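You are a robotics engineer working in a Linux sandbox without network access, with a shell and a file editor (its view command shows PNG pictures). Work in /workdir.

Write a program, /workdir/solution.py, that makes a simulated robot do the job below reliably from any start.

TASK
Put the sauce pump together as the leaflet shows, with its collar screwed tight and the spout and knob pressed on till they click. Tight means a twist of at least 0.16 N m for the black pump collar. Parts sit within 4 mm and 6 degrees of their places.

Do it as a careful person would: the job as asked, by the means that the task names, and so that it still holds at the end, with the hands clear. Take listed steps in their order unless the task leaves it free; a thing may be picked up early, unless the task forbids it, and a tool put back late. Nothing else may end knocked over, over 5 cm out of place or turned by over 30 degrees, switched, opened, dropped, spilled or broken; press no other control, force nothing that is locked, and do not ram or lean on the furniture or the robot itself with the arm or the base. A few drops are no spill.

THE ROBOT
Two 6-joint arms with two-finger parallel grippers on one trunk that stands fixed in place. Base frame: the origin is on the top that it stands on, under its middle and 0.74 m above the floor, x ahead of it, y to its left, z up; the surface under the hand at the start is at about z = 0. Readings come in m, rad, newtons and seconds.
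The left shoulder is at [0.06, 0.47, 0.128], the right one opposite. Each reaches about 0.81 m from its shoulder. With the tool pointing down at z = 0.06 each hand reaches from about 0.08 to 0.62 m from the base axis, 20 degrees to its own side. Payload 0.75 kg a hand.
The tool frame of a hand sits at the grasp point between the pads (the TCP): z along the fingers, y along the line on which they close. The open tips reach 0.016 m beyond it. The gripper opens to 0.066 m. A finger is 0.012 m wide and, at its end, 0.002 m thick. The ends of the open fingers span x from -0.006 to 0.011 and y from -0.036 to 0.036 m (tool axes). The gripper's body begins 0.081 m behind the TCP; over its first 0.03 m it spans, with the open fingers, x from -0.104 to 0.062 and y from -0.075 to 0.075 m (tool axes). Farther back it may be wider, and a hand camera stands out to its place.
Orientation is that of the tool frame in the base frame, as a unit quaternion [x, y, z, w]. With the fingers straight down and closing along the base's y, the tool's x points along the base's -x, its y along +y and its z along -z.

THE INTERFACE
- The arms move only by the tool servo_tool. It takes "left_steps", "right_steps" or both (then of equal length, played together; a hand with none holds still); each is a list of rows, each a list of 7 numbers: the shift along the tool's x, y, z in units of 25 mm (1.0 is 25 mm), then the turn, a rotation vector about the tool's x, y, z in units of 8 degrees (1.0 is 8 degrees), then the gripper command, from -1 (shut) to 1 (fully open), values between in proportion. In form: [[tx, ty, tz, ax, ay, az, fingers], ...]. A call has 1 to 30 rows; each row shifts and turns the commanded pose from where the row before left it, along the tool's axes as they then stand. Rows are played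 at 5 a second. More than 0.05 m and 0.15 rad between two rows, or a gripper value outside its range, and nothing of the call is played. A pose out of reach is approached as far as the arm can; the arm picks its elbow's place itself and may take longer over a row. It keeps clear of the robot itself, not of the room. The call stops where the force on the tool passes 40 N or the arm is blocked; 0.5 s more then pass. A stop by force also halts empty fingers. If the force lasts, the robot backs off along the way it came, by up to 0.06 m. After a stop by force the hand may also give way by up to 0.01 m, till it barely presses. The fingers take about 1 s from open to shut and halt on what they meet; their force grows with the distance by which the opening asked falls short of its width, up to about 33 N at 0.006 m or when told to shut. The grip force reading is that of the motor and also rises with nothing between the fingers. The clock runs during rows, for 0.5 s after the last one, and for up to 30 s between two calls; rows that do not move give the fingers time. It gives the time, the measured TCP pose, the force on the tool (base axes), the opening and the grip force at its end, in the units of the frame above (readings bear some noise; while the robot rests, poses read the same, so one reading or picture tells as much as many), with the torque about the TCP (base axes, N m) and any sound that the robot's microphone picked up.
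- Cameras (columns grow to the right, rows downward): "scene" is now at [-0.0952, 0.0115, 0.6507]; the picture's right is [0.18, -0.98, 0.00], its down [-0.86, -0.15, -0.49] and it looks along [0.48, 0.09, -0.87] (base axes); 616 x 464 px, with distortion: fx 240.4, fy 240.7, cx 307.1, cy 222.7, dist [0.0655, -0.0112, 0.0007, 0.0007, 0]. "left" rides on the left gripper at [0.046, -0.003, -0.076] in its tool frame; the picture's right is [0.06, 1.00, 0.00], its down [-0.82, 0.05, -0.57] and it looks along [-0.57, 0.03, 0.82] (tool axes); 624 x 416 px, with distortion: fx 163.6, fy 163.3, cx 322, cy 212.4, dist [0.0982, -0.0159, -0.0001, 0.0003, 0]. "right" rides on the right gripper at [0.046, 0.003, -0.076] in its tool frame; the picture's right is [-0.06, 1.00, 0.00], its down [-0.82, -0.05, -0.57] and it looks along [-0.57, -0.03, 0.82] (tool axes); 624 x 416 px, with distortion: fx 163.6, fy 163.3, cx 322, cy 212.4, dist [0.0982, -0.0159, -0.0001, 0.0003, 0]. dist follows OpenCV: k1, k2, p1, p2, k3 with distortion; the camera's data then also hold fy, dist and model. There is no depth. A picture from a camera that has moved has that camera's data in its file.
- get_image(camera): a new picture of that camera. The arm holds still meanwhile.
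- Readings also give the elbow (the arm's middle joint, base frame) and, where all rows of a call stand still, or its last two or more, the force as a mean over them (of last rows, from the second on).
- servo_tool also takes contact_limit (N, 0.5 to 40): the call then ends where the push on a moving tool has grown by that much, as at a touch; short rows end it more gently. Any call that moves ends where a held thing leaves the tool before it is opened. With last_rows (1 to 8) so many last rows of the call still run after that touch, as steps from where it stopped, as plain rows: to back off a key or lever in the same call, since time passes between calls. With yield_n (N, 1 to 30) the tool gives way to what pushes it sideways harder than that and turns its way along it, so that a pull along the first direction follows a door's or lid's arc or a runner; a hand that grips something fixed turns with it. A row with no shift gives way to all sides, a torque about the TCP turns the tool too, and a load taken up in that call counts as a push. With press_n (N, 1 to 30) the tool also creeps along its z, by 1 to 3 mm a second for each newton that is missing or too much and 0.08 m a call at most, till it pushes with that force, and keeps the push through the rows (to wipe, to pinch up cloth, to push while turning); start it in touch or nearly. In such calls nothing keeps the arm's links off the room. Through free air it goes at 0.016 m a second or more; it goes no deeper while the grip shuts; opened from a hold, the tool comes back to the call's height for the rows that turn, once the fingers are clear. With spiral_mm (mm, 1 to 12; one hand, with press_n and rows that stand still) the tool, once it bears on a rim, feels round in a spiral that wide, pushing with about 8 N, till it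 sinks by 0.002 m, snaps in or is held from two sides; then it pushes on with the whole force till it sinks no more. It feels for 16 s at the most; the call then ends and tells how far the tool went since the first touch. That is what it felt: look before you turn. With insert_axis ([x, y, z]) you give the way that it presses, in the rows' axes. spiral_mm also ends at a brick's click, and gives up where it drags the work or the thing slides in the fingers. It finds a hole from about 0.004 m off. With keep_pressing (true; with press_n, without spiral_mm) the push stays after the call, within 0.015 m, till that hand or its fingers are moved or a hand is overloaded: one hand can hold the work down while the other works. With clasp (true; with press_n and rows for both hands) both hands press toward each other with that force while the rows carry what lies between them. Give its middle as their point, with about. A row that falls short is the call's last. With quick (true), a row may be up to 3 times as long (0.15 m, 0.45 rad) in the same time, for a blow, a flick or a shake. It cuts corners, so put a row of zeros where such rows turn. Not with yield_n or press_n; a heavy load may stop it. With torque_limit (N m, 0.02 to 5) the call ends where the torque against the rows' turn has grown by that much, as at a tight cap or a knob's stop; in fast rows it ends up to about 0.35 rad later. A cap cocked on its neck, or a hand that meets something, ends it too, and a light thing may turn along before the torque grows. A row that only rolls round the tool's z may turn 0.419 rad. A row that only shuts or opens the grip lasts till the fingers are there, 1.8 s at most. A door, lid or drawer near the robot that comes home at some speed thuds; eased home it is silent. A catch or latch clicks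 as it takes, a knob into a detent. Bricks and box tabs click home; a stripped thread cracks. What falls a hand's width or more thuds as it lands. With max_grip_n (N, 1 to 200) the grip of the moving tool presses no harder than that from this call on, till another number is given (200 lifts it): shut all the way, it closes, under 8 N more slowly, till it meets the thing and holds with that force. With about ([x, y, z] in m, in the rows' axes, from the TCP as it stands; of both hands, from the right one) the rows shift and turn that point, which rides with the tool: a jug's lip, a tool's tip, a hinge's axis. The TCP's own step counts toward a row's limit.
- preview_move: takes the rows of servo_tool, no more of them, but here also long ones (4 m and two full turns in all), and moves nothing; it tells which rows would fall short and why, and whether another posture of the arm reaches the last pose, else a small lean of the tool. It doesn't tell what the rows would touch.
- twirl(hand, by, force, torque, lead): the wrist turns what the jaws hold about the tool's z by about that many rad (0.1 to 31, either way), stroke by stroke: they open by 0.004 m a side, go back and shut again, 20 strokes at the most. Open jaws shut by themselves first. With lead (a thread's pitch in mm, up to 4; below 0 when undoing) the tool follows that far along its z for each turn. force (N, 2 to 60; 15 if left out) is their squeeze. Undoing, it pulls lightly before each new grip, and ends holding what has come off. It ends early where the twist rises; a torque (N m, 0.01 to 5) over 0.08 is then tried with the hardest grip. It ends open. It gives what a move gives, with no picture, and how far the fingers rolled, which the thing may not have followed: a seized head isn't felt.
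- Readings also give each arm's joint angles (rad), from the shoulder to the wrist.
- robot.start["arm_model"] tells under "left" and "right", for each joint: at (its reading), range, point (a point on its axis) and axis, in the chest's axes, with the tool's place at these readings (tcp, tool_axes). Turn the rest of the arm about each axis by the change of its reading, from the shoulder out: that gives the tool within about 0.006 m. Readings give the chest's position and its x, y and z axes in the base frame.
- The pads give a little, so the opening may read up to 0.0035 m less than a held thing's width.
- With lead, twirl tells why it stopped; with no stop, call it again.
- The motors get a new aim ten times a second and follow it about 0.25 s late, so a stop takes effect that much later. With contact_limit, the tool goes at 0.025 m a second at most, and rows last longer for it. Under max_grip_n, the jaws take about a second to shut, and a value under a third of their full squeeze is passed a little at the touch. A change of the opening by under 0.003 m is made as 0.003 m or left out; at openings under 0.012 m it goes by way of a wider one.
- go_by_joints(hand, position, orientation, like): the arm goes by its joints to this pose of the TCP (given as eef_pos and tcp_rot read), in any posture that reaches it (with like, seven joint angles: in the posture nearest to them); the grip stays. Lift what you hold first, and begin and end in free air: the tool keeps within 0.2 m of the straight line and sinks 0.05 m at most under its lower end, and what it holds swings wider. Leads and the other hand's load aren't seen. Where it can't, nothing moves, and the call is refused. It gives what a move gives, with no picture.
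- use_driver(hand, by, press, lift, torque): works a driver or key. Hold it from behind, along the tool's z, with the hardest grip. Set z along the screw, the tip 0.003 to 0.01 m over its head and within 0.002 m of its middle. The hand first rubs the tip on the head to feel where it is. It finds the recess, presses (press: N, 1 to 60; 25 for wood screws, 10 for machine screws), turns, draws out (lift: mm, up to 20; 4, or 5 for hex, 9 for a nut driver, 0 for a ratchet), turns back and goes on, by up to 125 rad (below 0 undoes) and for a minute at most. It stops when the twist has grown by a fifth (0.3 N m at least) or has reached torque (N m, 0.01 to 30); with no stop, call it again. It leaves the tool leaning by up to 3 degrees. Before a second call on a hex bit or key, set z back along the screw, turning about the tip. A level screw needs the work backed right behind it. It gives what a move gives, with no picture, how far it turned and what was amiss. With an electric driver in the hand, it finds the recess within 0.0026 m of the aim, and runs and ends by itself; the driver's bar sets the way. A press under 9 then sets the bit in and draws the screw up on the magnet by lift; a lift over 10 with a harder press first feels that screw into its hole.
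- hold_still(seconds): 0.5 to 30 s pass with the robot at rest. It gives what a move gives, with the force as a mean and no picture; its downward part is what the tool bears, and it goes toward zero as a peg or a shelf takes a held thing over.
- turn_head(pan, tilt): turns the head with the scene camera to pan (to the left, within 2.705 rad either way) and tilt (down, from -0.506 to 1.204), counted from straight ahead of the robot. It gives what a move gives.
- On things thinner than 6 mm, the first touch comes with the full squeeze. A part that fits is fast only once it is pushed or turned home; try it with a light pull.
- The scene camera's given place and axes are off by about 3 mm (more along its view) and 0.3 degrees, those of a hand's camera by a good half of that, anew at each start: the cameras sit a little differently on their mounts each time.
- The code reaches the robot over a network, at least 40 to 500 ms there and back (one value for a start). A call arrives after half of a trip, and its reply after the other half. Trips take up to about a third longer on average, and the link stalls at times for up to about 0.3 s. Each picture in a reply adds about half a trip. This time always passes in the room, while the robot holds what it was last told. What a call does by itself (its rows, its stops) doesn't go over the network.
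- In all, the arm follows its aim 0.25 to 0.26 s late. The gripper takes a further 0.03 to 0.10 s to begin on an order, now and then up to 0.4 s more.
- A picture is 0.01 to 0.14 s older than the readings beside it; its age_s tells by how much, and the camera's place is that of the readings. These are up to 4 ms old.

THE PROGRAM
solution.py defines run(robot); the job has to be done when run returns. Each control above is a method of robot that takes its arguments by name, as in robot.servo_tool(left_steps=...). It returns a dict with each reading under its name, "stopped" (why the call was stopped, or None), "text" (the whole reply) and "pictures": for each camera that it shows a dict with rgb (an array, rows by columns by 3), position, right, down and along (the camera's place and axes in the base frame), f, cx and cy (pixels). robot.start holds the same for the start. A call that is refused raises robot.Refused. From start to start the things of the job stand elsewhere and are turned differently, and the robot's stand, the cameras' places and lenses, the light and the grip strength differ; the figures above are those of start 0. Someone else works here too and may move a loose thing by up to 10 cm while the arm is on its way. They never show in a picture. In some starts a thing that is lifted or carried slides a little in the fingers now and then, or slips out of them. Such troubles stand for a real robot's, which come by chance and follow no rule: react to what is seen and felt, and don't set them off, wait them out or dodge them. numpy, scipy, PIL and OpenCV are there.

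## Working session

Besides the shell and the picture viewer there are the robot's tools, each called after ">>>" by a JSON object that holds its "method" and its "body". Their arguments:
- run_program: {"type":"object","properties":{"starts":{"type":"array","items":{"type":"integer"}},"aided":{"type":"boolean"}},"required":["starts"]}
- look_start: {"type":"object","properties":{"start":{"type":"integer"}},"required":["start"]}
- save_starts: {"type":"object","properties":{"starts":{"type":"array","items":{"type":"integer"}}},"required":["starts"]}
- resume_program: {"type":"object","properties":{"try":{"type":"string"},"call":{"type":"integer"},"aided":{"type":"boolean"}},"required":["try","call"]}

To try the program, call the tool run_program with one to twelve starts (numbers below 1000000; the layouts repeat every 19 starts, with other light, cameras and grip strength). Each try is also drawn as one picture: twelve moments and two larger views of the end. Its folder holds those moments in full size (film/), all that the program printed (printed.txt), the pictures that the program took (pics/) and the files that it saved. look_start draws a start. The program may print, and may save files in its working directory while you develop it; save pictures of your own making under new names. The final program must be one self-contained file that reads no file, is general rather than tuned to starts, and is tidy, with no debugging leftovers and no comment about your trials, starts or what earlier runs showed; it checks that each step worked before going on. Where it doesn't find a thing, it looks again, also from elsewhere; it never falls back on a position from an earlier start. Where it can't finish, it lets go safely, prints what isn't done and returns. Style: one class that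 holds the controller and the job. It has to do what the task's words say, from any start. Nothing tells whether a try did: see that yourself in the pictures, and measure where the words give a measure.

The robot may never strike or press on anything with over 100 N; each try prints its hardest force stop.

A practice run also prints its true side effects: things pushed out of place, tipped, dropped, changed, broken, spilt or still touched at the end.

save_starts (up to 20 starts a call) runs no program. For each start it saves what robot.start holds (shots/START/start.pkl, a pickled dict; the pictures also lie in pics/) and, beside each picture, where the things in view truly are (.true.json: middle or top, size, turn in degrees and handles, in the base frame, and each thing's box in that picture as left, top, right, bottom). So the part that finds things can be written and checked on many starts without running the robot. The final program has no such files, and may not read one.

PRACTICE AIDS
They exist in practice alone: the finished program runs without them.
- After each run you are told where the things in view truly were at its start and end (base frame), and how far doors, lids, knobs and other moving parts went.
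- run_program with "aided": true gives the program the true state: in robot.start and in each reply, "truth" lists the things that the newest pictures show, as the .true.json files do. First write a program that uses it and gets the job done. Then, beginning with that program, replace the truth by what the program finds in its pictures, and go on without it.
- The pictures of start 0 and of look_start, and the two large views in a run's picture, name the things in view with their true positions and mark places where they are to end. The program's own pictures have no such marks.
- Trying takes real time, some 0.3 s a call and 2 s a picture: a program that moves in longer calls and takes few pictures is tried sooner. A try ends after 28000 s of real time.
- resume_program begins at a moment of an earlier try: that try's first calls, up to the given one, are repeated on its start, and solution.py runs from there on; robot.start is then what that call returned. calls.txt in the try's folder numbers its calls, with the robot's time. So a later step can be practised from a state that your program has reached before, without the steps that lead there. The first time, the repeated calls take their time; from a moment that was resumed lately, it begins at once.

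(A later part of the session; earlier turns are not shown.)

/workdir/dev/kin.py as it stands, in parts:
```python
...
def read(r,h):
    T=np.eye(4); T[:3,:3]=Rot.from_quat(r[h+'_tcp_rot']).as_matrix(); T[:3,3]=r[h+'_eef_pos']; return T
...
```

```bash
cd /workdir && cat src/h_steps.py
```

```text
    # ---------------------------------------------------------------------------------- seeking

    def missing(self):
        return [name for name in SOUGHT if self.merits[name] < CERTAIN and self.parents.get(name) not in SIDE]

    def seek(self, view, everywhere=False):
        """Seeks in a picture what is missing: round its last place, if it had one."""
        for name in self.missing():
            self.find(view, name, WORKTOP if everywhere or name not in self.traces else (*self.traces[name][:2], 0.14))

    def survey(self):
        """Finds everything, and lets both hands look round so that their errors become known."""
        for hand in SIDE:
            self.park(hand)
        for pan, tilt in GAZES:
            if self.missing():
                self.note(self.robot.turn_head(pan=pan, tilt=tilt))
                self.seek(self.look("scene"), True)
        self.note(self.robot.turn_head(pan=GAZES[0][0], tilt=GAZES[0][1]))
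        for hand, side in SIDE.items():
            for x, y, z, heading, tilt in LOOKOUTS:
                self.travel(hand, frame((x, side * y, z), pointing(side * heading * DEG, tilt * DEG)))
                self.seek(self.look(hand), True)
            self.park(hand)
        return True

    def muster(self, *needed):
        """Makes sure that the places of these things are known."""
        self.review(self.look("scene"))
        for camera in (*SIDE, "scene"):
            if set(needed) - set(self.known()):
                self.seek(self.look(camera))
        if set(needed) - set(self.known()):
            self.survey()
        for name in set(needed) - set(self.known()):
            raise Trouble(f"the {name} was not found")

    def review(self, view, but=()):
        """Follows the things on the table that a picture shows to have been moved."""
        for name in self.known():
            if self.parents[name] is None and name not in but and self.support(view, name) < AMISS:
                self.doubt(name)
                self.find(view, name, (*self.traces[name][:2], 0.14))

    def sight(self, hand, *names):
        """Looks at these things and at what carries them. The head checks what the hand's camera cannot confirm."""
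        watched = list(dict.fromkeys(thing for name in names for thing in (self.root(name), name)))
        view = self.look(hand, *watched)
        supports = np.array([self.support(view, name) for name in watched])
        self.review(view, watched)
        if np.isnan(supports[0]) or np.any(supports < AMISS):
            view = self.look("scene", *watched)
            supports = np.fmax(supports, [self.support(view, name) - 0.1 for name in watched])
        for name, support in zip(watched, supports):
            if support < AMISS and (self.parents[name] is None or self.family(name) == [name]):
                if self.parents[name] in SIDE:
                    self.cov = self.loosened(name)
                else:
                    self.lose(name)
                raise Trouble(f"the {name} is not where it was expected")

    # ------------------------------------------------------------------------------------ steps

    def approach(self, hand, name, grasp):
        """Brings the open fingers round a part, looking on the way."""
        self.grips[hand] = PARTS[name].opening

        def tool(back):
            return self.pose(name) @ grasp @ frame(-back * UP)

        self.park(OTHER[hand])
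        self.travel(hand, tool(STANDOFF))
        self.sight(hand, name)
        self.slide(hand, tool(0.028))
        self.sight(hand, name)
        self.slide(hand, tool(0.006))
        for _ in range(3):
            self.slide(hand, tool(0))
            self.sight(hand, name)
            if np.linalg.norm((tool(0) - self.pose(hand))[:3, 3]) < 0.002:
                break

    def close_on(self, hand, name):
        if not -0.006 < self.squeeze(hand, 0) - PARTS[name].width < 0.003:
            raise Trouble(f"the fingers missed the {name}")

    def let_go(self, hand):
        self.bear(hand, 0)
        self.squeeze(hand, min(self.readings[hand + "_gripper_width"] + FINGER_ROOM, FULL_OPENING))
        self.slide(hand, self.pose(hand) @ frame(-STANDOFF * UP), start=self.pose(hand))

    def raise_hand(self, hand, by):
        """Lifts the tool straight up, as far as the arm can."""
        start = self.pose(hand)
        for share in (1, 0.75, 0.5, 0.25):
            path = self.straight(hand, start, shifted(start, share * by * UP))
            if path:
                self.glide(hand, path, 0.04, False)
                break

    def pick(self, name, way):
        self.approach(way.hand, name, way.grasp)
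        self.close_on(way.hand, name)
        self.attach(name, way.hand)
        self.cov = self.loosened(name, spread((1, 2, 0.7), (1.5, 1.5, 2)))
        if name not in self.clicked:
            self.raise_hand(way.hand, way.lift)
        self.look(way.hand, name)

    def seat_of(self, name, goal, level=0.0):
        """The pose of a part at this height over its goal. The lid's lip has to meet the well, however the body stands."""
        lip = name == "lid" and goal.base and level < 0.013
        base = self.pose("well") @ self.anchors["body"] if lip else self.pose(goal.base)
        return shifted(base @ goal.anchor, level * UP)

    def sits(self, name, goal, leeway=0.003):
        """Whether a part is in its place, as far as is known."""
        off, model = inverse(self.seat_of(name, goal)) @ self.pose(name), SHAPES[name]
        misses = [abs(yaw_of(off)) * model.radius * bool(model.period) / 1.5]
        if name not in self.clicked:
            misses += [np.linalg.norm(off[:2, 3]) / 2, off[2, 3], lean_of(off) * model.radius]
        return max(misses) < leeway

    def seated(self, name):
        return self.parents[name] == PARTS[name].base and any(self.sits(name, seat, 0.004) for seat in self.seats(name))

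    def lower(self, name, goal):
        """Carries a held part over its place and lowers it till it is in, with a look before each gate.
        Where it catches, it is stirred, or lifted and aimed anew."""
        hand, gates, planned = goal.hand, list(goal.gates), self.pose(name, goal.hand)

        def check():
            self.sight(hand, goal.base or name, name)
            if np.linalg.norm(untwist(inverse(planned) @ self.pose(name, hand)) / spread(8, 8)) > 1:
                raise Trouble(f"the {name} has slid in the fingers")

        def tool(level):
            return self.seat_of(name, goal, level) @ self.pose(hand, name)

        def height():
            return (self.pose(name) - self.seat_of(name, goal))[2, 3]

        level, catches = gates[0] + 0.015, 0
        self.park(OTHER[hand])
        self.travel(hand, tool(gates[0] + HOVER))
        check()
        # The hand's camera tells little of a slide along its own line of sight.
        self.look("scene", name)
        self.slide(hand, tool(level))
        aim = tool(level)
        while name not in self.clicked:
            if gates and level < gates[0] + 0.008:
                del gates[0]
                check()
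                for _ in range(4):
                    if np.linalg.norm((self.pose(name) - self.seat_of(name, goal, level))[:2, 3]) > 0.0006:
                        self.trace(hand, [aim, aim := tool(level)], 0.02)
                        self.steer(hand, tool(level))
            before, level = height(), level - 0.004
            self.trace(hand, [aim, aim := tool(level)], 0.02)
            sunk = before - height()
            self.steer(hand, tool(level if sunk > 0.003 else height()))
            # The arm itself may stick for a step, so a stall counts after two, unless at the seat or with a push.
            borne = height() < 0.003 or self.readings[hand + "_contact_force"][2] > 6
            if height() > -0.006 and height() - level < (0.011 if sunk > 0.0015 else 0.003 if borne else 0.007):
                continue
            self.look(hand, name)
            if height() > -0.006 and self.sits(name, goal):
                break
            catches += 1
            if catches > 6 or height() < -0.006:
                raise Trouble(f"the {name} does not go into its place")
            if catches % 2 and height() > 0.002:
                self.trace(hand, [aim, aim := shifted(aim, ((self.pose(hand) - aim)[2, 3] - 0.003) * UP)], 0.02)
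                self.stir(hand, aim, self.pose(name), 0.003 + 0.0004 * catches, 1.5 * DEG * bool(SHAPES[name].period))
                level = height() - 0.001
            else:
                level = height() + 0.011
                gates.insert(0, level - 0.011)
                self.trace(hand, [aim, aim := tool(level)], 0.02)
            self.jostle()

    def jostle(self):
        """Allows for the little that work on the pump moves the well, and the body in it."""
        for name, play in PLAY.items():
            if name in self.family("well"):
                self.cov = self.loosened(name, play)

    def press(self, name):
        """Presses on a part with shut fingers (a grip would slip), harder and harder, till it clicks."""
        hand, touch = self.touch(name)

        def tool(above):
            return shifted(self.pose(name) @ touch, above * UP)

        self.park(OTHER[hand])
        self.grips[hand] = 0
        self.travel(hand, tool(HOVER))
        self.sight(hand, name)
        for above in (0.01, 0.006, 0.003):
            self.slide(hand, tool(above), 0.02)
        aim = tool(0)
        for force in range(6, 59, 4):
            self.bear(hand, force, aim)
            off = (tool(0) - self.pose(hand))[:3, 3]
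            if name in self.clicked or self.readings[hand + "_contact_force"][2] > 32 or off[2] > 0.005:
                break
            aim = shifted(aim, off * [0.7, 0.7, 0])
        self.bear(hand, 0)
        self.raise_hand(hand, 0.03)
        self.jostle()
        self.squeeze(hand, FULL_OPENING)
        self.sight(hand, name)

    def deliver(self, name, goals):
        """Takes a held part to the best of the goals, and lets go of it there."""
        goal = self.chosen(name, goals)
        hand, top = goal.hand, self.seat_of(name, goal, goal.gates[0] + HOVER)[2, 3]
        try:
            if name in self.clicked:
                # It is on already, and is only turned.
                true = self.pose(name) @ frame(axes=turn(2, -yaw_of(self.pose(name, goal.base))))
                self.slide(hand, true @ self.pose(hand, name), 0.02, self.pose(hand))
            else:
                self.lower(name, goal)
        except Trouble:
            if self.held(hand) and name not in self.clicked:
                self.raise_hand(hand, max(0, top - self.pose(name)[2, 3]))
            raise
        self.put(name, goal.base, goal.anchor, spread(0.7, (0.7, 0.7, 1.5)) if goal.base else NUDGE / 4)
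        self.jostle()
        self.let_go(hand)
        self.sight(hand, name)

    def empty_hands(self, but=None):
        for name in filter(None, map(self.held, SIDE)):
            if name != but:
                self.deliver(name, self.seats(name) if name in self.clicked else self.stopovers(name))

    def set_down(self, hand):
        """The last resort: lowers a held part till it bears on something, and lets go of it."""
        if self.held(hand):
            aim = self.pose(hand)
            while (self.pose(hand) - aim)[2, 3] < 0.008:
                self.trace(hand, [aim, aim := shifted(aim, -0.005 * UP)], 0.03)
            self.attach(self.held(hand), None)
            self.let_go(hand)

    def fit(self, name):
        """Takes a part to its seat, or to a stopover on the way, and tells whether it is home."""
        self.empty_hands(name)
        self.muster("well", name)
        if not self.seated(name):
            goals = self.seats(name) if name in self.clicked else self.goals(name)
            if self.parents[name] not in SIDE:
                self.pick(name, self.chosen(name, goals))
            self.deliver(name, goals)
        if name in SNAPPING and name not in self.clicked and self.seated(name):
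            self.press(name)
        return self.seated(name) and (name in self.clicked or name not in SNAPPING)

    def screw(self):
        """Turns the collar down its thread, stroke by stroke, and tells whether it is tight and home."""
        self.muster("well")
        hand, grasps = self.stroke()
        self.approach(hand, "collar", grasps[0])
        turned, bottom = 0.0, PARTS["collar"].seat[2, 3] - THREAD_LENGTH
        while turned < 1.5 * THREAD_LENGTH / THREAD_LEAD:
            self.close_on(hand, "collar")
            tools = [shifted(self.pose("collar") @ grasp, -THREAD_LEAD * STROKE_STEP * count * UP)
                     for count, grasp in enumerate(grasps)]
            count, tight = 0, False
            while count < len(tools) - 1 and not tight:
                # The steps are short once the twist begins to rise.
                steps = 1 if self.twist_on(hand) > 0.17 else 5
                self.trace(hand, tools[count:count + steps + 1], 0.1)
                count, tight = min(count + steps, len(tools) - 1), self.twist_on(hand) > TIGHT
            turned += count * STROKE_STEP
            sunk = min(THREAD_LEAD * count * STROKE_STEP, self.anchors["collar"][2, 3] - bottom)
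            self.anchors["collar"] = shifted(self.anchors["collar"], -sunk * UP)
            self.cov = self.loosened("collar", spread((0.1, 0.1, 0.5), 0.1))
            self.jostle()
            if tight:
                break
            self.squeeze(hand, PARTS["collar"].opening)
            self.trace(hand, [self.pose("collar") @ grasp for grasp in grasps[::-1]], 0.2, True)
            self.sight(hand, "collar")
            self.slide(hand, self.pose("collar") @ grasps[0])
        self.let_go(hand)
        self.sight(hand, "collar")
        return tight and self.pose("collar", "body")[2, 3] < bottom + 0.0035

    def back_off(self):
        """After a setback, empty hands open and rise out of the work."""
        for hand in SIDE:
            if not self.held(hand):
                if not self.grips[hand]:
                    self.let_go(hand)
                if self.pose(hand)[2, 3] < 0.22:
                    self.raise_hand(hand, 0.06)

    def attempt(self, step, *arguments):
        """Runs a step; after a setback the hands back off."""
        try:
            return step(*arguments)
        except (Trouble, self.robot.Refused) as trouble:
            print("Setback:", trouble)
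            if step != self.back_off:
                self.attempt(self.back_off)
            return False

    def assemble(self):
        attempts = dict.fromkeys(STEPS, 0)
        while (left := [step for step in STEPS if step not in self.done]) and attempts[left[0]] < ATTEMPTS:
            step = self.step = left[0]
            attempts[step] += 1
            if self.attempt(self.fit, step) if step in PARTS else self.attempt(self.survey if step == "survey" else self.screw):
                self.done.add(step)
        self.attempt(self.empty_hands)
        for hand in SIDE:
            self.attempt(self.set_down, hand)
            self.attempt(self.park, hand)
        print("Not done: " + ", ".join(left) if left else "The pump is assembled.")


def run(robot):
    PumpFitter(robot).assemble()
```

```bash
cd /workdir && cat dev/dbg.py dev/tools.py dev/x2.py dev/x3.py dev/x4.py dev/t4.py dev/lk.py dev/dv.py dev/ed.py dev/sum.sh dev/t7.py dev/smoke.py
```

```text
import functools, traceback
class Tap:
    """passes calls on to the robot and logs them"""
    def __init__(s,robot): s.r=robot; s.start=robot.start; s.Refused=robot.Refused; s.n=0; s.f=open('log.txt','w'); s.truth={}; s.depth=0; s.t=0
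    def say(s,*a): print('%3d %5.0f %s'%(s.n,s.t,' '*s.depth),*a,file=s.f,flush=True)
    def __getattr__(s,k):
        def call(**kw):
            o=getattr(s.r,k)(**kw); s.n+=1; s.t=o.get('time_s',s.t); s.last=o
            extra=[l for l in o.get('text','').split('\n') if l.strip() and not l.startswith(('left_','right_','time_s','chest','head pan')) and 'joints allow' not in l]
            if k!='get_image' and (o.get('stopped') or extra): s.say('>>',k,o.get('stopped'),' / '.join(extra)[:500])
            return o
        return call
def brief(a):
    if isinstance(a,(str,int)): return str(a)
    if isinstance(a,float): return '%.4g'%a
    if isinstance(a,np.ndarray) and a.shape==(4,4): return '[%s y%.0f l%.1f]'%(' '.join('%.1f'%v for v in a[:3,3]/MM),yaw_of(a)/DEG,lean_of(a)/DEG)
    if isinstance(a,Bag): return '{'+' '.join('%s=%s'%(k,brief(v/DEG if k in('tilt','heading') else v)) for k,v in vars(a).items() if k in('cost','hand','tilt','heading'))+'}'
    if a is None or isinstance(a,(bool,np.bool_)): return str(a)
    return '.'
QUIET=set('listen seated judged refitted attempt empty_hands home support seat_of jostle chosen review snapshot restore placing steer read_pose note follow held load known family true_tool joints_for located pose put attach loosened shoot balls in_sight marks projected guesses refined fitted accept hue verdicts sightings gap play aim_for lose_aim straight room grasp reach_cost crowding_cost seats look glide trace bear slide sight seek squeeze root missing twist_on muster close_on'.split())
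class Dbg(PumpFitter):
    def __init__(s,robot):
        super().__init__(Tap(robot)); s.say=s.robot.say
    def look(s,camera,*watched):
        before=s.dump(); v=super().look(camera,*watched); n=s.robot.n; tr=s.robot.last.get('truth',[])
        pickle.dump((before,camera,watched,s.robot.last),open('look%03d.pkl'%n,'wb'))
        cv2.imwrite('o%03d.jpg'%n,overlay(s,v)[:,:,::-1],[1,88])
        e=truth_error(s,tr); ref=e.get('well',np.zeros(5))*[1,1,0,0,0]
        s.say('look',camera,' '.join('%s:%.2f'%kv for kv in v.verdicts.items()),'| err',show({k:a-ref for k,a in e.items() if k in watched and k!='well'}))
        for k in watched:
            p=s.parents.get(k)
            if p in SIDE: s.say('   in hand',k,'grip pt',np.round(mapped(s.pose(k,p),PARTS[k].grip)/MM,1),'axis',np.round(s.pose(k,p)[:3,2],3),'world',brief(s.pose(k)))
            elif p: s.say('   on',p,k,brief(s.pose(k,p)))
        return v
    def dump(s):
        import copy
        return copy.deepcopy({k:({a:b for a,b in v.items() if a not in('pictures','truth')} if k=='readings' else v) for k,v in vars(s).items() if k not in('robot','say')})
    def glide(s,hand,path,speed,free=True):
        r=super().glide(hand,path,speed,free); a=chain(hand,path[-1])[0]; b=s.read_pose(hand)
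        s.say('glide' if free else 'push ',hand,'z %.1f'%(s.pose(hand)[2,3]/MM),'err',np.round((b[:3,3]-a[:3,3])/MM,1),'%.1f'%(np.linalg.norm(untwist(inverse(a)@b)[3:])/DEG),'F',np.array(r[hand+'_contact_force']),'w %.1f'%(r[hand+'_gripper_width']/MM),'T %.2f'%s.twist_on(hand)); return r
    def bear(s,hand,force,tool=None):
        r=super().bear(hand,force,tool); s.say('bear',force,brief(s.pose(hand)),'F',np.array(r[hand+'_contact_force']),'T',np.array(r[hand+'_torque']),'w %.1f'%(r[hand+'_gripper_width']/MM),[(NAMES[t['name']],t['centre'],t['tilt']) for t in r.get('truth',[]) if NAMES[t['name']] in ('plunger',s.step)]); return r
    def play(s,hand,aims):
        r=super().play(hand,aims); pickle.dump((s.robot.n,hand,s.aims[hand],s.joints[hand],r[hand+'_contact_force'],r[hand+'_torque'],s.load(hand),hand in s.astray,s.ways[hand].copy(),s.trims[hand].copy(),s.grips[hand]),open('motor.pkl','ab')); return r
    def squeeze(s,hand,*a,**k):
        w=super().squeeze(hand,*a,**k); s.say('squeeze',hand,*map(brief,a),'-> %.1f'%(w/MM),s.readings[hand+'_gripper_force']); return w
def wrap(name):
    f=getattr(PumpFitter,name)
    def g(s,*a,**k):
        s.say(name,*map(brief,a)); s.robot.depth+=1; t=time.process_time()
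        if s.robot.depth<=4 and name not in('plan','sits','later_cost','stopovers','find'): pickle.dump(s.dump(),open('state%03d.pkl'%s.robot.n,'wb'))
        try: r=f(s,*a,**k)
        except Exception as e: s.robot.depth-=1; s.say('!!',name,repr(e)); raise
        s.robot.depth-=1
        if r is not None: s.say('=',name,brief(r),'%.1fs'%(time.process_time()-t))
        return r
    setattr(Dbg,name,g)
for _n,_f in list(vars(PumpFitter).items()):
    if callable(_f) and not isinstance(_f,staticmethod) and not _n.startswith('_') and _n not in QUIET: wrap(_n)
def resumed(robot,path):
    s=Dbg.__new__(Dbg); d=pickle.load(open(path,'rb')); vars(s).update(d[0] if isinstance(d,tuple) else d); vars(s).setdefault('step',None); s.robot=Tap(robot); s.say=s.robot.say; s.robot.n=int(path[-7:-4]); return s
# ---- practice only
import pickle, time, json
np.set_printoptions(precision=4, suppress=True, linewidth=200)
NAMES={'steel sauce well':'well','pump body':'body','pump lid':'lid','pump plunger':'plunger','black pump collar':'collar','pump spout':'spout','red pump knob':'knob','pump parts holder':'holder','leaflet':'leaflet'}
CENTRE={'well':(0,0,.0475),'body':(0,0,.057),'lid':(0,0,.012),'plunger':(0,0,.072),'collar':(0,0,.01),'spout':(.0375,0,.015),'knob':(0,0,.014),'holder':(0,0,.026),'leaflet':(0,0,.1325)}
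def truth_error(s,things,names=None):
    out={}
    for t in things:
        n=NAMES.get(t['name'])
        if n in s.known() and (names is None or n in names):
            T=s.pose(n); p=SHAPES[n].period
            dy=(yaw_of(T)-t['yaw']*DEG+p/2)%p-p/2 if p else 0
            out[n]=np.r_[(mapped(T,np.array(CENTRE[n]))-t['centre'])/MM,dy/DEG,lean_of(T)/DEG-t['tilt']]
    return out
def show(e): return ' '.join('%s(%s)'%(n,' '.join('%.1f'%a for a in v)) for n,v in e.items())
def overlay(s,view,k=2,names=None):
    im=cv2.resize(view.rgb.astype(np.uint8),None,fx=k,fy=k,interpolation=cv2.INTER_CUBIC)
    names=names or s.known()
    if not names: return im
    m=s.marks(view,names,s.state)
    if len(m.points):
        p=s.projected(view,m,s.state); v=getattr(view,'verdicts',{})
        for u,o in zip(p.places,m.owners):
            q=v.get(names[o]); col=(0,255,255) if q is None else (0,255,0) if q>SURE else (255,0,255)
            cv2.circle(im,tuple(int(a) for a in np.round(((u+.5)*k-.5)*8)),8,col,-1,cv2.LINE_AA,3)
    return im

def run(robot):
    s=Dbg(robot)
    try: s.assemble()
    except Exception as e: s.say(traceback.format_exc()); print('CRASH',repr(e))
    s.say('END',[(NAMES[t['name']],t['centre'],t['yaw'],t['tilt']) for t in s.robot.last.get('truth',[])])

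def run(robot):
    s=resumed(robot,'/workdir/runs/014_start10/state357.pkl'); hand='right'
    s.look(hand,'knob')
    for f in (10,14,18,22,26,30,34,38,42,46):
        s.bear(hand,f)
        if s.clicks: break
    s.look(hand,'knob')

def run(robot):
    """practice only: drops every part on purpose and photographs the results"""
    s=Dbg(robot); rng=np.random.default_rng(int(abs(robot.start['right_eef_pos'][0])*1e6)+int(robot.start['pictures']['scene']['rgb'].sum())); s.attempt(s.survey); used=[]
    for name in rng.permutation(list(PARTS)):
        name=str(name)
        try:
            s.muster(name); way=s.chosen(name,s.stopovers(name)); s.pick(name,way); hand=way.hand
            spots=np.mgrid[0.14:0.46:0.02,-0.34:0.35:0.02,:1].reshape(3,-1).T
            g=s.gap(spots+.02*UP,[name])
            for u in used: g=np.minimum(g,np.linalg.norm(spots-u,axis=1)-.05)
            for _ in range(200):
                k=rng.choice(np.argsort(-g)[:120]); h=rng.uniform(.05,.17); lean=rng.choice([0,0,30,55])*DEG*(name!='lid')
                P=frame(spots[k]+h*UP,turn(2,rng.uniform(0,7))@turn(0,lean)@turn(2,rng.uniform(0,7))); tool=P@s.pose(hand,name)
                j=s.joints_for(hand,tool)
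                if j is not None and s.reach_cost(hand,tool,.04)<.6 and s.room(hand,[j],None,(name,s.pose(name,hand)))[0]>.02: break
            s.travel(hand,tool); s.lose(name); s.grips[hand]=FULL_OPENING
            s.slide(hand,shifted(tool,[rng.normal(0,.015),rng.normal(0,.015),.03]),.08); s.squeeze(hand,FULL_OPENING); used.append(spots[k])
            s.say('DROP',name,brief(P),[(t['centre'],t['tilt']) for t in s.robot.last['truth'] if NAMES.get(t['name'])==name])
            s.merits[name]=1; s.raise_hand(hand,.05)
        except Exception as e: s.say(traceback.format_exc()); s.attempt(s.back_off)
    for hand in SIDE: s.attempt(s.park,hand)
    scene=s.look('scene'); truth={NAMES.get(t['name']):t for t in s.robot.last['truth']}; sets={'scene':s.robot.n}
    for name in PARTS:
        if name in truth and name not in s.known():
            views=[scene]; sets[name]=[]
            for k,off in enumerate((.05,.05,.01)):
                try:
                    place=np.array(truth[name]['centre'])+[rng.normal(0,off),rng.normal(0,off),0]
                    hand,tool=s.vantage(place,views); tool=shifted(tool,max(0,.135-tool[2,3])*UP); s.park(OTHER[hand]); s.travel(hand,tool); v=s.look(hand); sets[name].append(s.robot.n)
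                    s.parents['k%d'%k]=None; s.anchors['k%d'%k]=s.pose(v.eye); s.slots['k%d'%k]=slice(0,6); views.append(Bag(eye='k%d'%k))
                except Exception as e: s.say(traceback.format_exc())
    json.dump(sets,open('sets.json','w')); print([(n,t['tilt'],t['centre'][2]) for n,t in truth.items() if n in PARTS])
"""offline: detection + survey looks on the recorded surveys"""
import os; os.environ['OMP_NUM_THREADS']=os.environ['OPENBLAS_NUM_THREADS']='1'
import sys,glob; sys.path.insert(0,'/workdir/dev')
exec(open('/workdir/dev/core.py').read()); exec(open('/workdir/dev/tools.py').read())
from sheet import sheet as tile
cv2.setNumThreads(1)
class Fake:
    def __init__(s,st): s.start=st; s.next=st
    def get_image(s,camera): return s.next
RUNS={int(r.split('start')[1])%19:r for r in glob.glob('runs/00[789]_start*')}
def one(L,verbose=False):
    st,log=pickle.load(open(RUNS[L]+'/survey.pkl','rb')); f=Fake(st); s=PumpFitter(f); out=[]; ims=[]
    tr=list({t['name']:t for o in [st]+[o for c,r,o in log] for t in o['truth']}.values())
    txt=[]; t=time.time(); low=[]
    for c,r,o in log:
        s.note(r); f.next=o; v=s.look(c)
        low+=['%s%d:%s %.2f'%(c[0],len(ims),n,q) for n,q in v.verdicts.items() if q<.5]
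        for n in s.missing():
            if s.find(v,n,WORKTOP):
                e=truth_error(s,tr,[n]).get(n)
                txt.append('%s@%d %.2f %s'%(n,len(ims),s.merits[n],'-' if e is None else '%.0f/%.0f%s'%(np.hypot(*e[:2]),e[3],' BAD' if np.hypot(*e[:2])>15 or abs(e[3])>12 else '')))
        ims.append(overlay(s,v,1))
    out.append('%d '%L+' | '.join(txt)+' %.1fs MISSING %s low %s'%(time.time()-t,s.missing(),low))
    tile(ims,3,'dev/s%d.png'%L); pickle.dump({k:v for k,v in s.__dict__.items() if k!='robot'},open('dev/f%d.pkl'%L,'wb'))
    return '\n'.join(out)
if __name__=='__main__':
    from multiprocessing import Pool
    with Pool(2) as p:
        for o in p.imap(one,[int(a) for a in sys.argv[1:]] or range(19)): print(o,flush=True)
import sys,glob,pickle,importlib
sys.path.insert(0,'/workdir/dev')
exec(open('/workdir/dev/core.py').read()); exec(open('/workdir/dev/tools.py').read())
from sheet import sheet as tile
class Replay:
    def __init__(s,r): s.r=r
    def get_image(s,camera): return s.r
def load(run,n,cls=None):
    b,c,w,r=pickle.load(open('%s/look%03d.pkl'%(run,n),'rb'))
    s=(cls or PumpFitter).__new__(cls or PumpFitter); vars(s).update(b); s.robot=Replay(r); vars(s).setdefault('step',None); return s,c,w,r
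def looks(run): return sorted(int(f.split('look')[-1][:-4]) for f in glob.glob(run+'/look*.pkl'))
def crop(s,v,name,k=5,size=500,marks=True):
    P=mapped(inverse(s.pose(v.eye))@s.pose(name),SHAPES[name].skin); u=pixels(v,P); c=(u.min(0)+u.max(0))/2; k=min(k*2,size*0.85/max(np.ptp(u,axis=0)))
    M=np.array([[k,0,size/2-k*c[0]],[0,k,size/2-k*c[1]]]); im=cv2.warpAffine(v.rgb.astype(np.uint8),M,(size,size),flags=cv2.INTER_CUBIC)
    if marks:
        m=s.marks(v,[name],s.state)
        if len(m.points):
            for p in s.projected(v,m,s.state).places: cv2.circle(im,tuple(int(a) for a in np.round((M@[*p,1])*8)),10,(0,255,0),-1,cv2.LINE_AA,3)
    return im
"""dv.py NAME [view index]: crops of dropped parts"""
import sys; sys.path.insert(0,'/workdir/dev')
exec(open('/workdir/dev/lk.py').read())
name=sys.argv[1]; ims=[]
for run in sorted(glob.glob('/workdir/runs/02[34]_start*')):
    sets=json.load(open(run+'/sets.json'))
    for n in [sets.get(name,[])[k] for k in map(int,sys.argv[2:] or [-1]) if len(sets.get(name,[]))==3]:
        s,c,w,r=load(run,n); v=s.shoot(c); t=[t for t in r['truth'] if NAMES.get(t['name'])==name][0]
        loc=mapped(inverse(s.pose(v.eye)),np.array(t['centre'])); u=pixels(v,loc); half=max(t['size'])*.7*v.focal[0]/loc[2]+4
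        k=150/half; M=np.array([[k,0,150-k*u[0]],[0,k,150-k*u[1]]]); im=cv2.warpAffine(v.rgb.astype(np.uint8),M,(300,300),flags=cv2.INTER_CUBIC)
        cv2.putText(im,'%s t%d'%(run.split('start')[1],t['tilt']),(5,20),0,.6,(255,255,0),2); ims.append(im)
tile(ims,5,'/workdir/dev/v.png')
class Ed:
    def __init__(s,f): s.f='/workdir/'+f; s.s=open(s.f).read()
    def rep(s,a,b,n=1):
        assert s.s.count(a)==n,(s.f,a,s.s.count(a)); s.s=s.s.replace(a,b); open(s.f,'w').write(s.s); return s
    def cut(s,a,b,new):
        i=s.s.index(a); j=s.s.index(b,i+1) if b else len(s.s); s.s=s.s[:i]+new+s.s[j:]; open(s.f,'w').write(s.s); return s
#!/bin/bash
for d in "$@"; do echo "== $d"; grep '>>\|!!\|= find False\|pick \|END\|stir\|= sits False' $d/log.txt | grep -v '!! fit\|!! assemble\|!! approach\|!! pick\|!! deliver' | sed 's/  */ /g; s/\[[-0-9. yl]*\] \[[-0-9. yl]*\]//; s/servo_tool None //' | cut -c1-${W:-150}; done
"""offline planning on the surveyed layouts"""
exec(open('/workdir/dev/t4.py').read().split('def one')[0])
def one(L):
    s=PumpFitter.__new__(PumpFitter); vars(s).update(pickle.load(open('dev/f%d.pkl'%L,'rb'))); out=[]; t=time.time()
    for n in PARTS:
        if n not in s.parents: out.append(n+' ?'); continue
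        for k in range(3):
            G=s.goals(n); w=s.plan(n,G)
            if w.cost==np.inf: out.append(n+' NONE'); s.put(n,PARTS[n].base,G[0].anchor,spread(1,1)); break
            g=s.placing(n,w.hand,w.grasp,G)
            out.append('%s %s t%.0f h%.0f c%.1f%s'%(n,w.hand[0],w.tilt/DEG,w.heading/DEG,w.cost,'' if g.base else ' ->TABLE'))
            s.put(n,g.base,g.anchor,spread(1,1))
            if g.base: break
    return '%d '%L+' | '.join(out)+' %.0fs'%(time.time()-t)
if __name__=='__main__':
    from multiprocessing import Pool
    with Pool(2) as p:
        for o in p.imap(one,[int(a) for a in sys.argv[1:]] or range(19)): print(o,flush=True)
"""offline control-flow test: perfect arms, no vision. usage: smoke.py LAYOUT.."""
exec(open('/workdir/dev/t4.py').read().split('def one')[0])
exec(open('/workdir/dev/dbg.py').read())
class Sim:
    class Refused(Exception): pass
    def __init__(r): r.start=None; r.turned=0; r.calls=0; r.pics=0; r.q={}; r.rng=np.random.default_rng(); r.k=r.rng.uniform([[.85],[.7]],[[1.15],[1.3]],(2,6)); r.aim={}; r.lat=[]; r.maxF=0
    def reply(r,**k): r.calls+=1; return {**r.s.readings,'stopped':None,'text':'','heard':None,'time_s':0,**k}
    def step(r,hand,aim,first):
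        s=r.s; a=solve(hand,shifted(aim,r.noise),0.5)
        if a is None: return 0
        q0=r.q.get(hand,s.joints[hand]); n=s.held(hand)
        def rest(F):
            lo,hi=(a-r.k[0]*servo_offset(hand,q0,s.load(hand)-F/9.81,0)-r.k[1]*(servo_offset(hand,q0,s.load(hand),w)-servo_offset(hand,q0,s.load(hand),0)) for w in (1,-1))
            return np.clip(q0,lo,hi)
        F=0; q=rest(0)
        if n:
            inhand=s.pose(n,hand); seat=s.pose(PARTS[n].base)@PARTS[n].seat
            P=s.true_tool(hand,q)[0]@inhand; floor=seat[2,3] if np.hypot(*(P-seat)[:2,3])<.01 else 0
            if floor and first:
                h=P[2,3]-floor
                if h<PARTS[n].gates[0]+.004: r.lat.append(np.hypot(*(P-seat)[:2,3]))
            while (s.true_tool(hand,q)[0]@inhand)[2,3]<floor and F<60: F+=1; q=rest(F)
        elif s.step in SNAPPING and s.parents.get(s.step)==PARTS[s.step].base and s.grips[hand]==0 and s.readings[hand+'_gripper_width']<0.004 and s.pressing:
            top=mapped(s.pose(s.step),SNAPPING[s.step]*UP); tip=lambda: mapped(s.true_tool(hand,q)[0],FINGERTIP)
            while np.hypot(*(tip()-top)[:2])<.008 and tip()[2]<top[2] and F<60: F+=1; q=rest(F)
            if F>24: r.out['heard']='snap'
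        r.q[hand]=q; r.maxF=max(r.maxF,F); return F
    def to(r,hand,aims,grip=None):
        s=r.s; out=r.out={}; r.noise=r.rng.normal(0,.0005,3); n=s.held(hand)
        for k,aim in enumerate(aims): F=r.step(hand,aim,k==len(aims)-1)
        q=r.q[hand]
        w=s.readings[hand+'_gripper_width']; T=np.zeros(3)
        if grip is not None:
            w=(grip+1)/2*FULL_OPENING
            if w==0 and n: w=PARTS[n].width
            elif w==0:
                pad=mapped(s.true_tool(hand,q)[0],PAD)
                near=[m for m in PARTS if m in s.known() and np.linalg.norm(mapped(s.pose(m),PARTS[m].grip)-pad)<.012]
                w=PARTS[near[0]].width if near else 0
                if near==['collar'] and not n:
                    r.turned+=abs(wrapped(yaw_of(chain(hand,q)[0]@np.diag([1,-1,-1,1]))-yaw_of(s.read_pose(hand)@np.diag([1,-1,-1,1])))); T[2]=.5*(r.turned>20)
        P=chain(hand,q)[0]
        return {**out,hand+'_eef_pos':P[:3,3],hand+'_tcp_rot':Rotation.from_matrix(P[:3,:3]).as_quat(),hand+'_joint angles':np.insert(q,2,0),hand+'_contact_force':[0,0,F],hand+'_torque':T,hand+'_gripper_width':w}
    def servo_tool(r,**k):
        (key,rows),=k.items(); hand=key[:-6]
        assert np.linalg.norm(np.array(rows)[:,:3],axis=1).max()<2 and np.linalg.norm(np.array(rows)[:,3:6],axis=1).max()<1.07 and abs(rows[0][6])<=1,rows
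        aims=[]
        for row in rows: r.aim[hand]=r.aim[hand]@twist(np.array(row[:6])*spread(25,8)); aims.append(r.aim[hand])
        return r.reply(**r.to(hand,aims,rows[-1][6]))
    def go_by_joints(r,hand,**k): r.aim[hand]=r.s.aims[hand]; return r.reply(**r.to(hand,[r.aim[hand]]))
    def turn_head(r,**k): return r.reply()
class Smoke(Dbg):
    def look(s,camera,*w):
        s.robot.r.pics+=1; return Bag(verdicts=dict.fromkeys(s.known(),.8),shares=dict.fromkeys(s.known(),10))
    def seek(s,*a): pass
    pressing=False
    def press(s,n):
        s.pressing=True
        try: return super().press(n)
        finally: s.pressing=False
    def dump(s): return 0
def one(L):
    d='/tmp/smoke%d'%L; os.makedirs(d,exist_ok=True); os.chdir(d); t=time.time()
    s=Smoke.__new__(Smoke); vars(s).update(pickle.load(open('/workdir/dev/f%d.pkl'%L,'rb'))); r=Sim(); r.s=s; s.robot=Tap(r); s.say=s.robot.say
    for k,v in vars(PumpFitter(Fake(pickle.load(open('/workdir/'+RUNS[L]+'/survey.pkl','rb'))[0]))).items(): vars(s).setdefault(k,v)
    s.astray=set(SIDE); s.assemble(); return L,r.calls,r.pics,'%.0fs'%(time.time()-t),'lat',np.round(np.percentile(r.lat,[50,90,100])*1e3,1),'F',r.maxF,'stirs',open('log.txt').read().count('stir ')
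if __name__=='__main__':
    from multiprocessing import Pool
    with Pool(2) as p:
        for o in p.imap(one,[int(a) for a in sys.argv[1:]] or range(19)): print(o,flush=True)
```

```bash
cd /workdir && diff /tmp/src_022/e_vision.py src/e_vision.py; diff /tmp/src_022/d_filter.py src/d_filter.py; diff /tmp/src_022/c_job.py src/c_job.py; diff /tmp/src_022/b_shapes.py src/b_shapes.py; ls runs/023_start1 | head -50; cat runs/023_start1/sets.json
```

```text
135c135
<         for colour, sign, points in SHAPES[name].spots:
---
>         for colour, sign, points, inner in SHAPES[name].spots:
137c137
<             seen = self.in_sight(view, points, state)
---
>             seen = self.in_sight(view, points, state, [name] * int(inner))
191,192c191,192
<         height = max(mapped(pose, model.skin)[:, 2].max() for model, pose in family)
<         size = max(np.abs(mapped(pose, model.skin)[:, :2]).max() for model, pose in family)
---
>         skin = np.vstack([mapped(pose, model.skin) for model, pose in family])
>         foot, top, size = skin[:, 2].min(), skin[:, 2].max(), np.abs(skin[:, :2]).max()
197,200c197,198
<         spots = spots[np.any([self.in_sight(view, spots + z * UP, but=self.family(root)) for z in (0.01, height)], axis=0)]
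<         for name in (*self.known(), None):
<             if name not in self.family(root):
<                 spots = spots[clearance(SHAPES[name or "stand"], mapped(inverse(self.pose(name)), spots + 0.007 * UP)) > 0.012]
---
>         spots = spots[np.any([self.in_sight(view, spots + z * UP, but=self.family(root)) for z in (foot + 0.01, top)], axis=0)]
>         spots = spots[self.gap(spots + (foot + 0.02) * UP, self.family(root)) > 0.008]
229c227
<             for colour, sign, points in SHAPES[root].spots:
---
>             for colour, sign, points, inner in SHAPES[root].spots:
231c229
<                 points = points[facing(points)]
---
>                 points = points[inner | facing(points)]
238c236
<         return [frame((x, y, 0), turn(2, yaw)) @ rest for _, x, y, yaw in rows[distinct(keys, rows[:, 0], 1.6, 20)]]
---
>         return [(None, frame((x, y, 0), turn(2, yaw)) @ rest) for _, x, y, yaw in rows[distinct(keys, rows[:, 0], 1.6, 20)]]
240,248c238,240
<     def find(self, view, name, near):
<         """Seeks a thing on the table within a circle (x, y, radius), and in the places made for it.
<         If it is not found, all stays as it was."""
<         saved = self.snapshot()
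<         self.put(name, None, frame(-UP), spread(0, 0))
<         places = [(None, pose) for rest in RESTS.get(name, [np.eye(4)]) for pose in self.sightings(view, name, rest, np.array(near))]
<         if name in PARTS and name in self.traces:
<             places += [(seat.base, seat.anchor) for seat in self.seats(name)] + [("holder", STOWED.get(name))] * (name in STOWED)
<         family, best, still = self.family(name), (max(FOUND, self.merits[name]), None), np.zeros_like(self.state)
---
>     def candidates(self, view, name, places, doubt=None):
>         """Fits a thing to the picture from each of these places (parent, anchor), and gives its merit there."""
>         saved, family, model, rows = self.snapshot(), self.family(name), SHAPES[name], []
250,251d241
<             if parent is not None and parent not in self.known():
<                 continue
254c244
<                 fit = self.refined(view, family, self.loosened(name), still, wide)
---
>                 fit = self.refined(view, family, self.loosened(name, None if parent else doubt), 0 * self.state, wide)
257d246
<             model = SHAPES[name]
259,268c248,286
<             merit = sure + 0.15 * (1 + model.vivid) * (hue - 1)
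<             if merit > best[0] and (parent or self.gap(mapped(anchor, model.skin), family).min() > -0.006):
<                 best = (merit, (parent, anchor))
<         if best[1] is None:
<             self.restore(saved)
<             return False
<         self.merits[name] = best[0]
<         self.put(name, *best[1], spread(0, 0))
<         self.accept(self.refined(view, family, self.loosened(name), still))
<         return True
---
>             if parent or self.gap(mapped(anchor, model.skin), family).min() > -0.006:
>                 rows.append(Bag(merit=sure + 0.15 * (1 + model.vivid) * (hue - 1), parent=parent, anchor=anchor))
>         self.restore(saved)
>         return sorted(rows, key=lambda row: -row.merit)
> 
>     def find(self, view, name, near, rest=np.eye(4)):
>         """Seeks a thing on the table within a circle (x, y, radius). If it is not found, all stays as it was."""
>         for found in self.candidates(view, name, self.sightings(view, name, rest, near))[:1]:
>             if found.merit > max(FOUND, self.merits[name]):
>                 self.merits[name] = found.merit
>                 self.put(name, None, found.anchor, spread(0, 0))
>                 self.accept(self.refined(view, self.family(name), self.loosened(name), 0 * self.state))
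> 
>     def leads(self, view, name, near):
>         """The likeliest places of a lost part: lying any way up on the table or on a ledge, or in a place made for it."""
>         groups = []
>         for rest in SHAPES[name].rests:
>             groups.append(self.sightings(view, name, rest, near))
>             for ledge, height in LEDGES.items():
>                 if ledge in self.known() and np.linalg.norm((self.pose(ledge) - self.traces[name])[:2, 3]) < 0.2:
>                     groups.append(self.sightings(view, name, shifted(rest, height * UP),
>                                                  (*self.pose(ledge)[:2, 3], SHAPES[ledge].radius))[:6])
>         groups += [[(seat.base, seat.anchor)] for seat in self.seats(name) if seat.base in self.known()]
>         groups += [[("holder", STOWED[name])]] if name in STOWED and "holder" in self.known() else []
>         return [lead for group in groups for lead in self.candidates(view, name, group, TUMBLE)[:3] if lead.merit > 0.25]
> 
>     def weighed(self, views, name, lead):
>         """Fits a part to several pictures, beginning at a lead, and gives how well they all bear it out."""
>         self.put(name, lead.parent, lead.anchor, spread(0, 0))
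>         self.cov = self.loosened(name, None if lead.parent else TUMBLE)
>         self.accept(self.refined(lead.view, [name], self.cov, 0 * self.state))
>         for view in views[::-1]:
>             if view is not lead.view:
>                 self.accept(self.fitted(view, [name], self.cov))
>         fits = [self.judged(view, self.refined(view, [name], 0 * self.cov, 0 * self.state, 1.0)) for view in views]
>         skin = mapped(self.pose(name), SHAPES[name].skin)
>         afloat = 0 if lead.parent else abs(np.minimum(self.gap(skin, [name]), skin[:, 2]).min())
>         return (sum(fit.verdicts.get(name, 0) * fit.shares[name] for fit in fits) / (sum(fit.shares[name] for fit in fits) + 6)
>                 - 20 * max(afloat - 0.004, 0))
16c16
<         for name in (*SIDE, *EYES.values(), *THINGS):
---
>         for name in (*SIDE, *EYES.values(), *THINGS, *PAST_EYES):
133c133
<         return dict(self.parents), dict(self.anchors), self.state.copy(), self.cov.copy()
---
>         return self.parents.copy(), self.anchors.copy(), self.state.copy(), self.cov.copy()
136c136
<         self.parents, self.anchors, self.state, self.cov = snapshot
---
>         self.parents, self.anchors, self.state, self.cov = (item.copy() for item in snapshot)
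149c149
<         self.traces[name], self.merits[name] = self.pose(name)[:3, 3], 0.0
---
>         self.traces[name], self.merits[name] = self.pose(name), 0.0
42d41
< RESTS = {}
43a43,45
> PAST_EYES = [f"past eye {count}" for count in range(6)]
> # What a part may fall onto, and how high that is.
> LEDGES = {"holder": 0.034, "well": 0.095}
51a54
> TUMBLE = spread(8, 12)
96c96
<           vivid=False, blur=0.25):
---
>           vivid=False, blur=0.25, rests=()):
101c101,102
<     Spots: (colour, 1 or -1 for present or absent, points); a vivid thing is known by them.
---
>     Spots: (colour, 1 or -1 for present or absent, points); a vivid thing is known by them, and those
>     inside a solid show from all sides. It may lie turned about its x axis by one of the angles in rests.
109d109
<                 spots=[(colour, sign, np.array(points) * MM) for colour, sign, points in spots],
110a111,112
>     model.spots = [(colour, sign, points, clearance(model, points).max() < -MM)
>                    for colour, sign, points in spots for points in [np.array(points) * MM]]
112a115,116
>     model.rests = [np.eye(4)] + [frame(-(model.skin @ axes[2]).min() * UP, axes)
>                                  for angle in rests for axes in [turn(0, angle * DEG)]]
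130c134
<         spots=[("dark", 1, circle(4, 114, 4, BARREL_X))]),
---
>         spots=[("dark", 1, circle(4, 114, 4, BARREL_X))], rests=(92, -92)),
140c144
<         spots=[("plain", 1, [(0, 0, 145)])], period=0),
---
>         spots=[("plain", 1, [(0, 0, 145)])], period=0, rests=(88,)),
142,145c146,149
<         rings=[(0, 0, 20.3), (0, 19.5, 20.3)], posts=[(0, 0, 19.5, 20.3)], holes=[(0, 6.5)],
<         spots=[("dark", 1, circle(14, 20, 6)), ("dark", -1, circle(33, 8, 8)), ("red", -1, circle(8, 20, 3)),
<                ("blue", -1, circle(8, 20, 3))],
<         period=0, vivid=True),
---
>         rings=[(0, 0, 20.3), (0, 19.5, 20.3), (0, 0, 15.5), (0, 19.5, 6.8)], posts=[(0, 0, 19.5, 20.3)], holes=[(0, 6.5)],
>         spots=[("dark", 1, circle(14, 12, 6)), ("dark", -1, circle(33, 8, 8)), ("red", -1, circle(10, 12, 3)),
>                ("blue", -1, circle(10, 12, 3))],
>         period=0, vivid=True, rests=(90, 180)),
151c155
<         drums=[(0, 27, 29.9, 7.5)]),
---
>         drums=[(0, 27, 29.9, 7.5)], rests=(90, -90, 180)),
153,154c157,158
<         rings=[(0, 15.2, 19.2), (0, 26.2, 19.2)], posts=[(0, 15.2, 26.2, 19.2), (0, 0, 15.2, 10.5)],
<         spots=[("red", 1, circle(13, 28, 6)), ("red", -1, circle(33, 15, 8))], period=0, vivid=True),
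---
>         rings=[(0, 15.2, 19.2), (0, 26.2, 19.2), (0, 0, 10.5)], posts=[(0, 15.2, 26.2, 19.2), (0, 0, 15.2, 10.5)],
>         spots=[("red", 1, circle(12, 21, 6)), ("red", -1, circle(33, 15, 8))], period=0, vivid=True, rests=(59, 98, 180)),
calls.txt
film
film.png
log.txt
look006.pkl
look009.pkl
look011.pkl
look013.pkl
look016.pkl
look018.pkl
look020.pkl
look022.pkl
look024.pkl
look026.pkl
look029.pkl
look032.pkl
look037.pkl
look040.pkl
look042.pkl
look045.pkl
look047.pkl
look049.pkl
look052.pkl
look057.pkl
look059.pkl
look061.pkl
look064.pkl
look067.pkl
look072.pkl
look074.pkl
look076.pkl
look079.pkl
look082.pkl
look087.pkl
look090.pkl
look092.pkl
look095.pkl
look098.pkl
look103.pkl
look106.pkl
look108.pkl
look111.pkl
look114.pkl
look121.pkl
look123.pkl
look125.pkl
look128.pkl
look131.pkl
look133.pkl
look136.pkl
{"scene": 121, "body": [123, 125, 128], "lid": [131, 133, 136], "plunger": [139, 141, 143], "collar": [145, 147, 149], "spout": [151, 154, 157], "knob": [159, 162, 165]}
```

```bash
cd /workdir && cp -r /tmp/src_022 dev/src_022 && cat /tmp/src_022/*.py > solution.py && python3 -c "import ast;ast.parse(open('solution.py').read())" && wc -l solution.py
```

```text
1660 solution.py
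```

>>> {"method": "run_program", "body": {"starts": [69,70]}}

```text
start 69: the program ran to its end; ended at 856 s after 460 calls; force stops 0; side effects: none; picture: runs/025_start69/film.png
truly, at the start (base frame, m): steel sauce well middle [0.314, 0.105, 0.048], turned 74.0 degrees; pump body middle [0.463, 0.215, 0.057], turned -74.0 degrees; pump lid middle [0.267, 0.344, 0.012], turned 110.0 degrees; pump plunger middle [0.326, -0.087, 0.078], turned -71.0 degrees; black pump collar middle [0.239, -0.24, 0.01], turned 114.0 degrees; pump spout middle [0.354, -0.169, 0.05], turned -71.0 degrees; red pump knob middle [0.129, 0.035, 0.014], turned 146.0 degrees; pump parts holder middle [0.336, -0.115, 0.026], turned -71.0 degrees; leaflet middle [0.624, 0.035, 0.133], turned -89.0 degrees
truly, at the end (base frame, m): steel sauce well middle [0.314, 0.105, 0.048], turned 74.0 degrees; pump body middle [0.316, 0.106, 0.069], turned -107.0 degrees; pump lid middle [0.315, 0.106, 0.1], turned -106.0 degrees; pump plunger middle [0.325, 0.135, 0.098], turned -64.0 degrees; black pump collar middle [0.325, 0.135, 0.122], turned -126.0 degrees; pump spout middle [0.296, 0.04, 0.128], turned -106.0 degrees; red pump knob middle [0.325, 0.135, 0.172], turned -172.0 degrees
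Setback: the lid has slipped out of the fingers
The pump is assembled.

start 70: the program ran to its end; ended at 788 s after 461 calls; force stops 0; side effects: none; picture: runs/025_start70/film.png
truly, at the start (base frame, m): steel sauce well middle [0.208, 0.078, 0.048], turned -17.0 degrees; pump body middle [0.363, 0.017, 0.057], turned -89.0 degrees; pump lid middle [0.327, 0.342, 0.012], turned -101.0 degrees; pump plunger middle [0.487, -0.132, 0.078], turned -87.0 degrees; black pump collar middle [0.339, -0.24, 0.01], turned 165.0 degrees; pump spout middle [0.492, -0.22, 0.05], turned -87.0 degrees; red pump knob middle [0.167, -0.188, 0.014], turned 48.0 degrees; pump parts holder middle [0.489, -0.162, 0.026], turned -87.0 degrees; leaflet middle [0.59, 0.192, 0.133], turned -89.0 degrees
truly, at the end (base frame, m): steel sauce well middle [0.208, 0.078, 0.048], turned -17.0 degrees; pump body middle [0.209, 0.077, 0.069], turned 162.0 degrees; pump lid middle [0.209, 0.078, 0.1], turned 163.0 degrees; pump plunger middle [0.238, 0.068, 0.098], turned -52.0 degrees; black pump collar middle [0.238, 0.068, 0.122], turned -129.0 degrees; pump spout middle [0.143, 0.097, 0.128], turned 165.0 degrees; red pump knob middle [0.238, 0.068, 0.172], turned 66.0 degrees
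Setback: the collar is not where it was expected
The pump is assembled.
```

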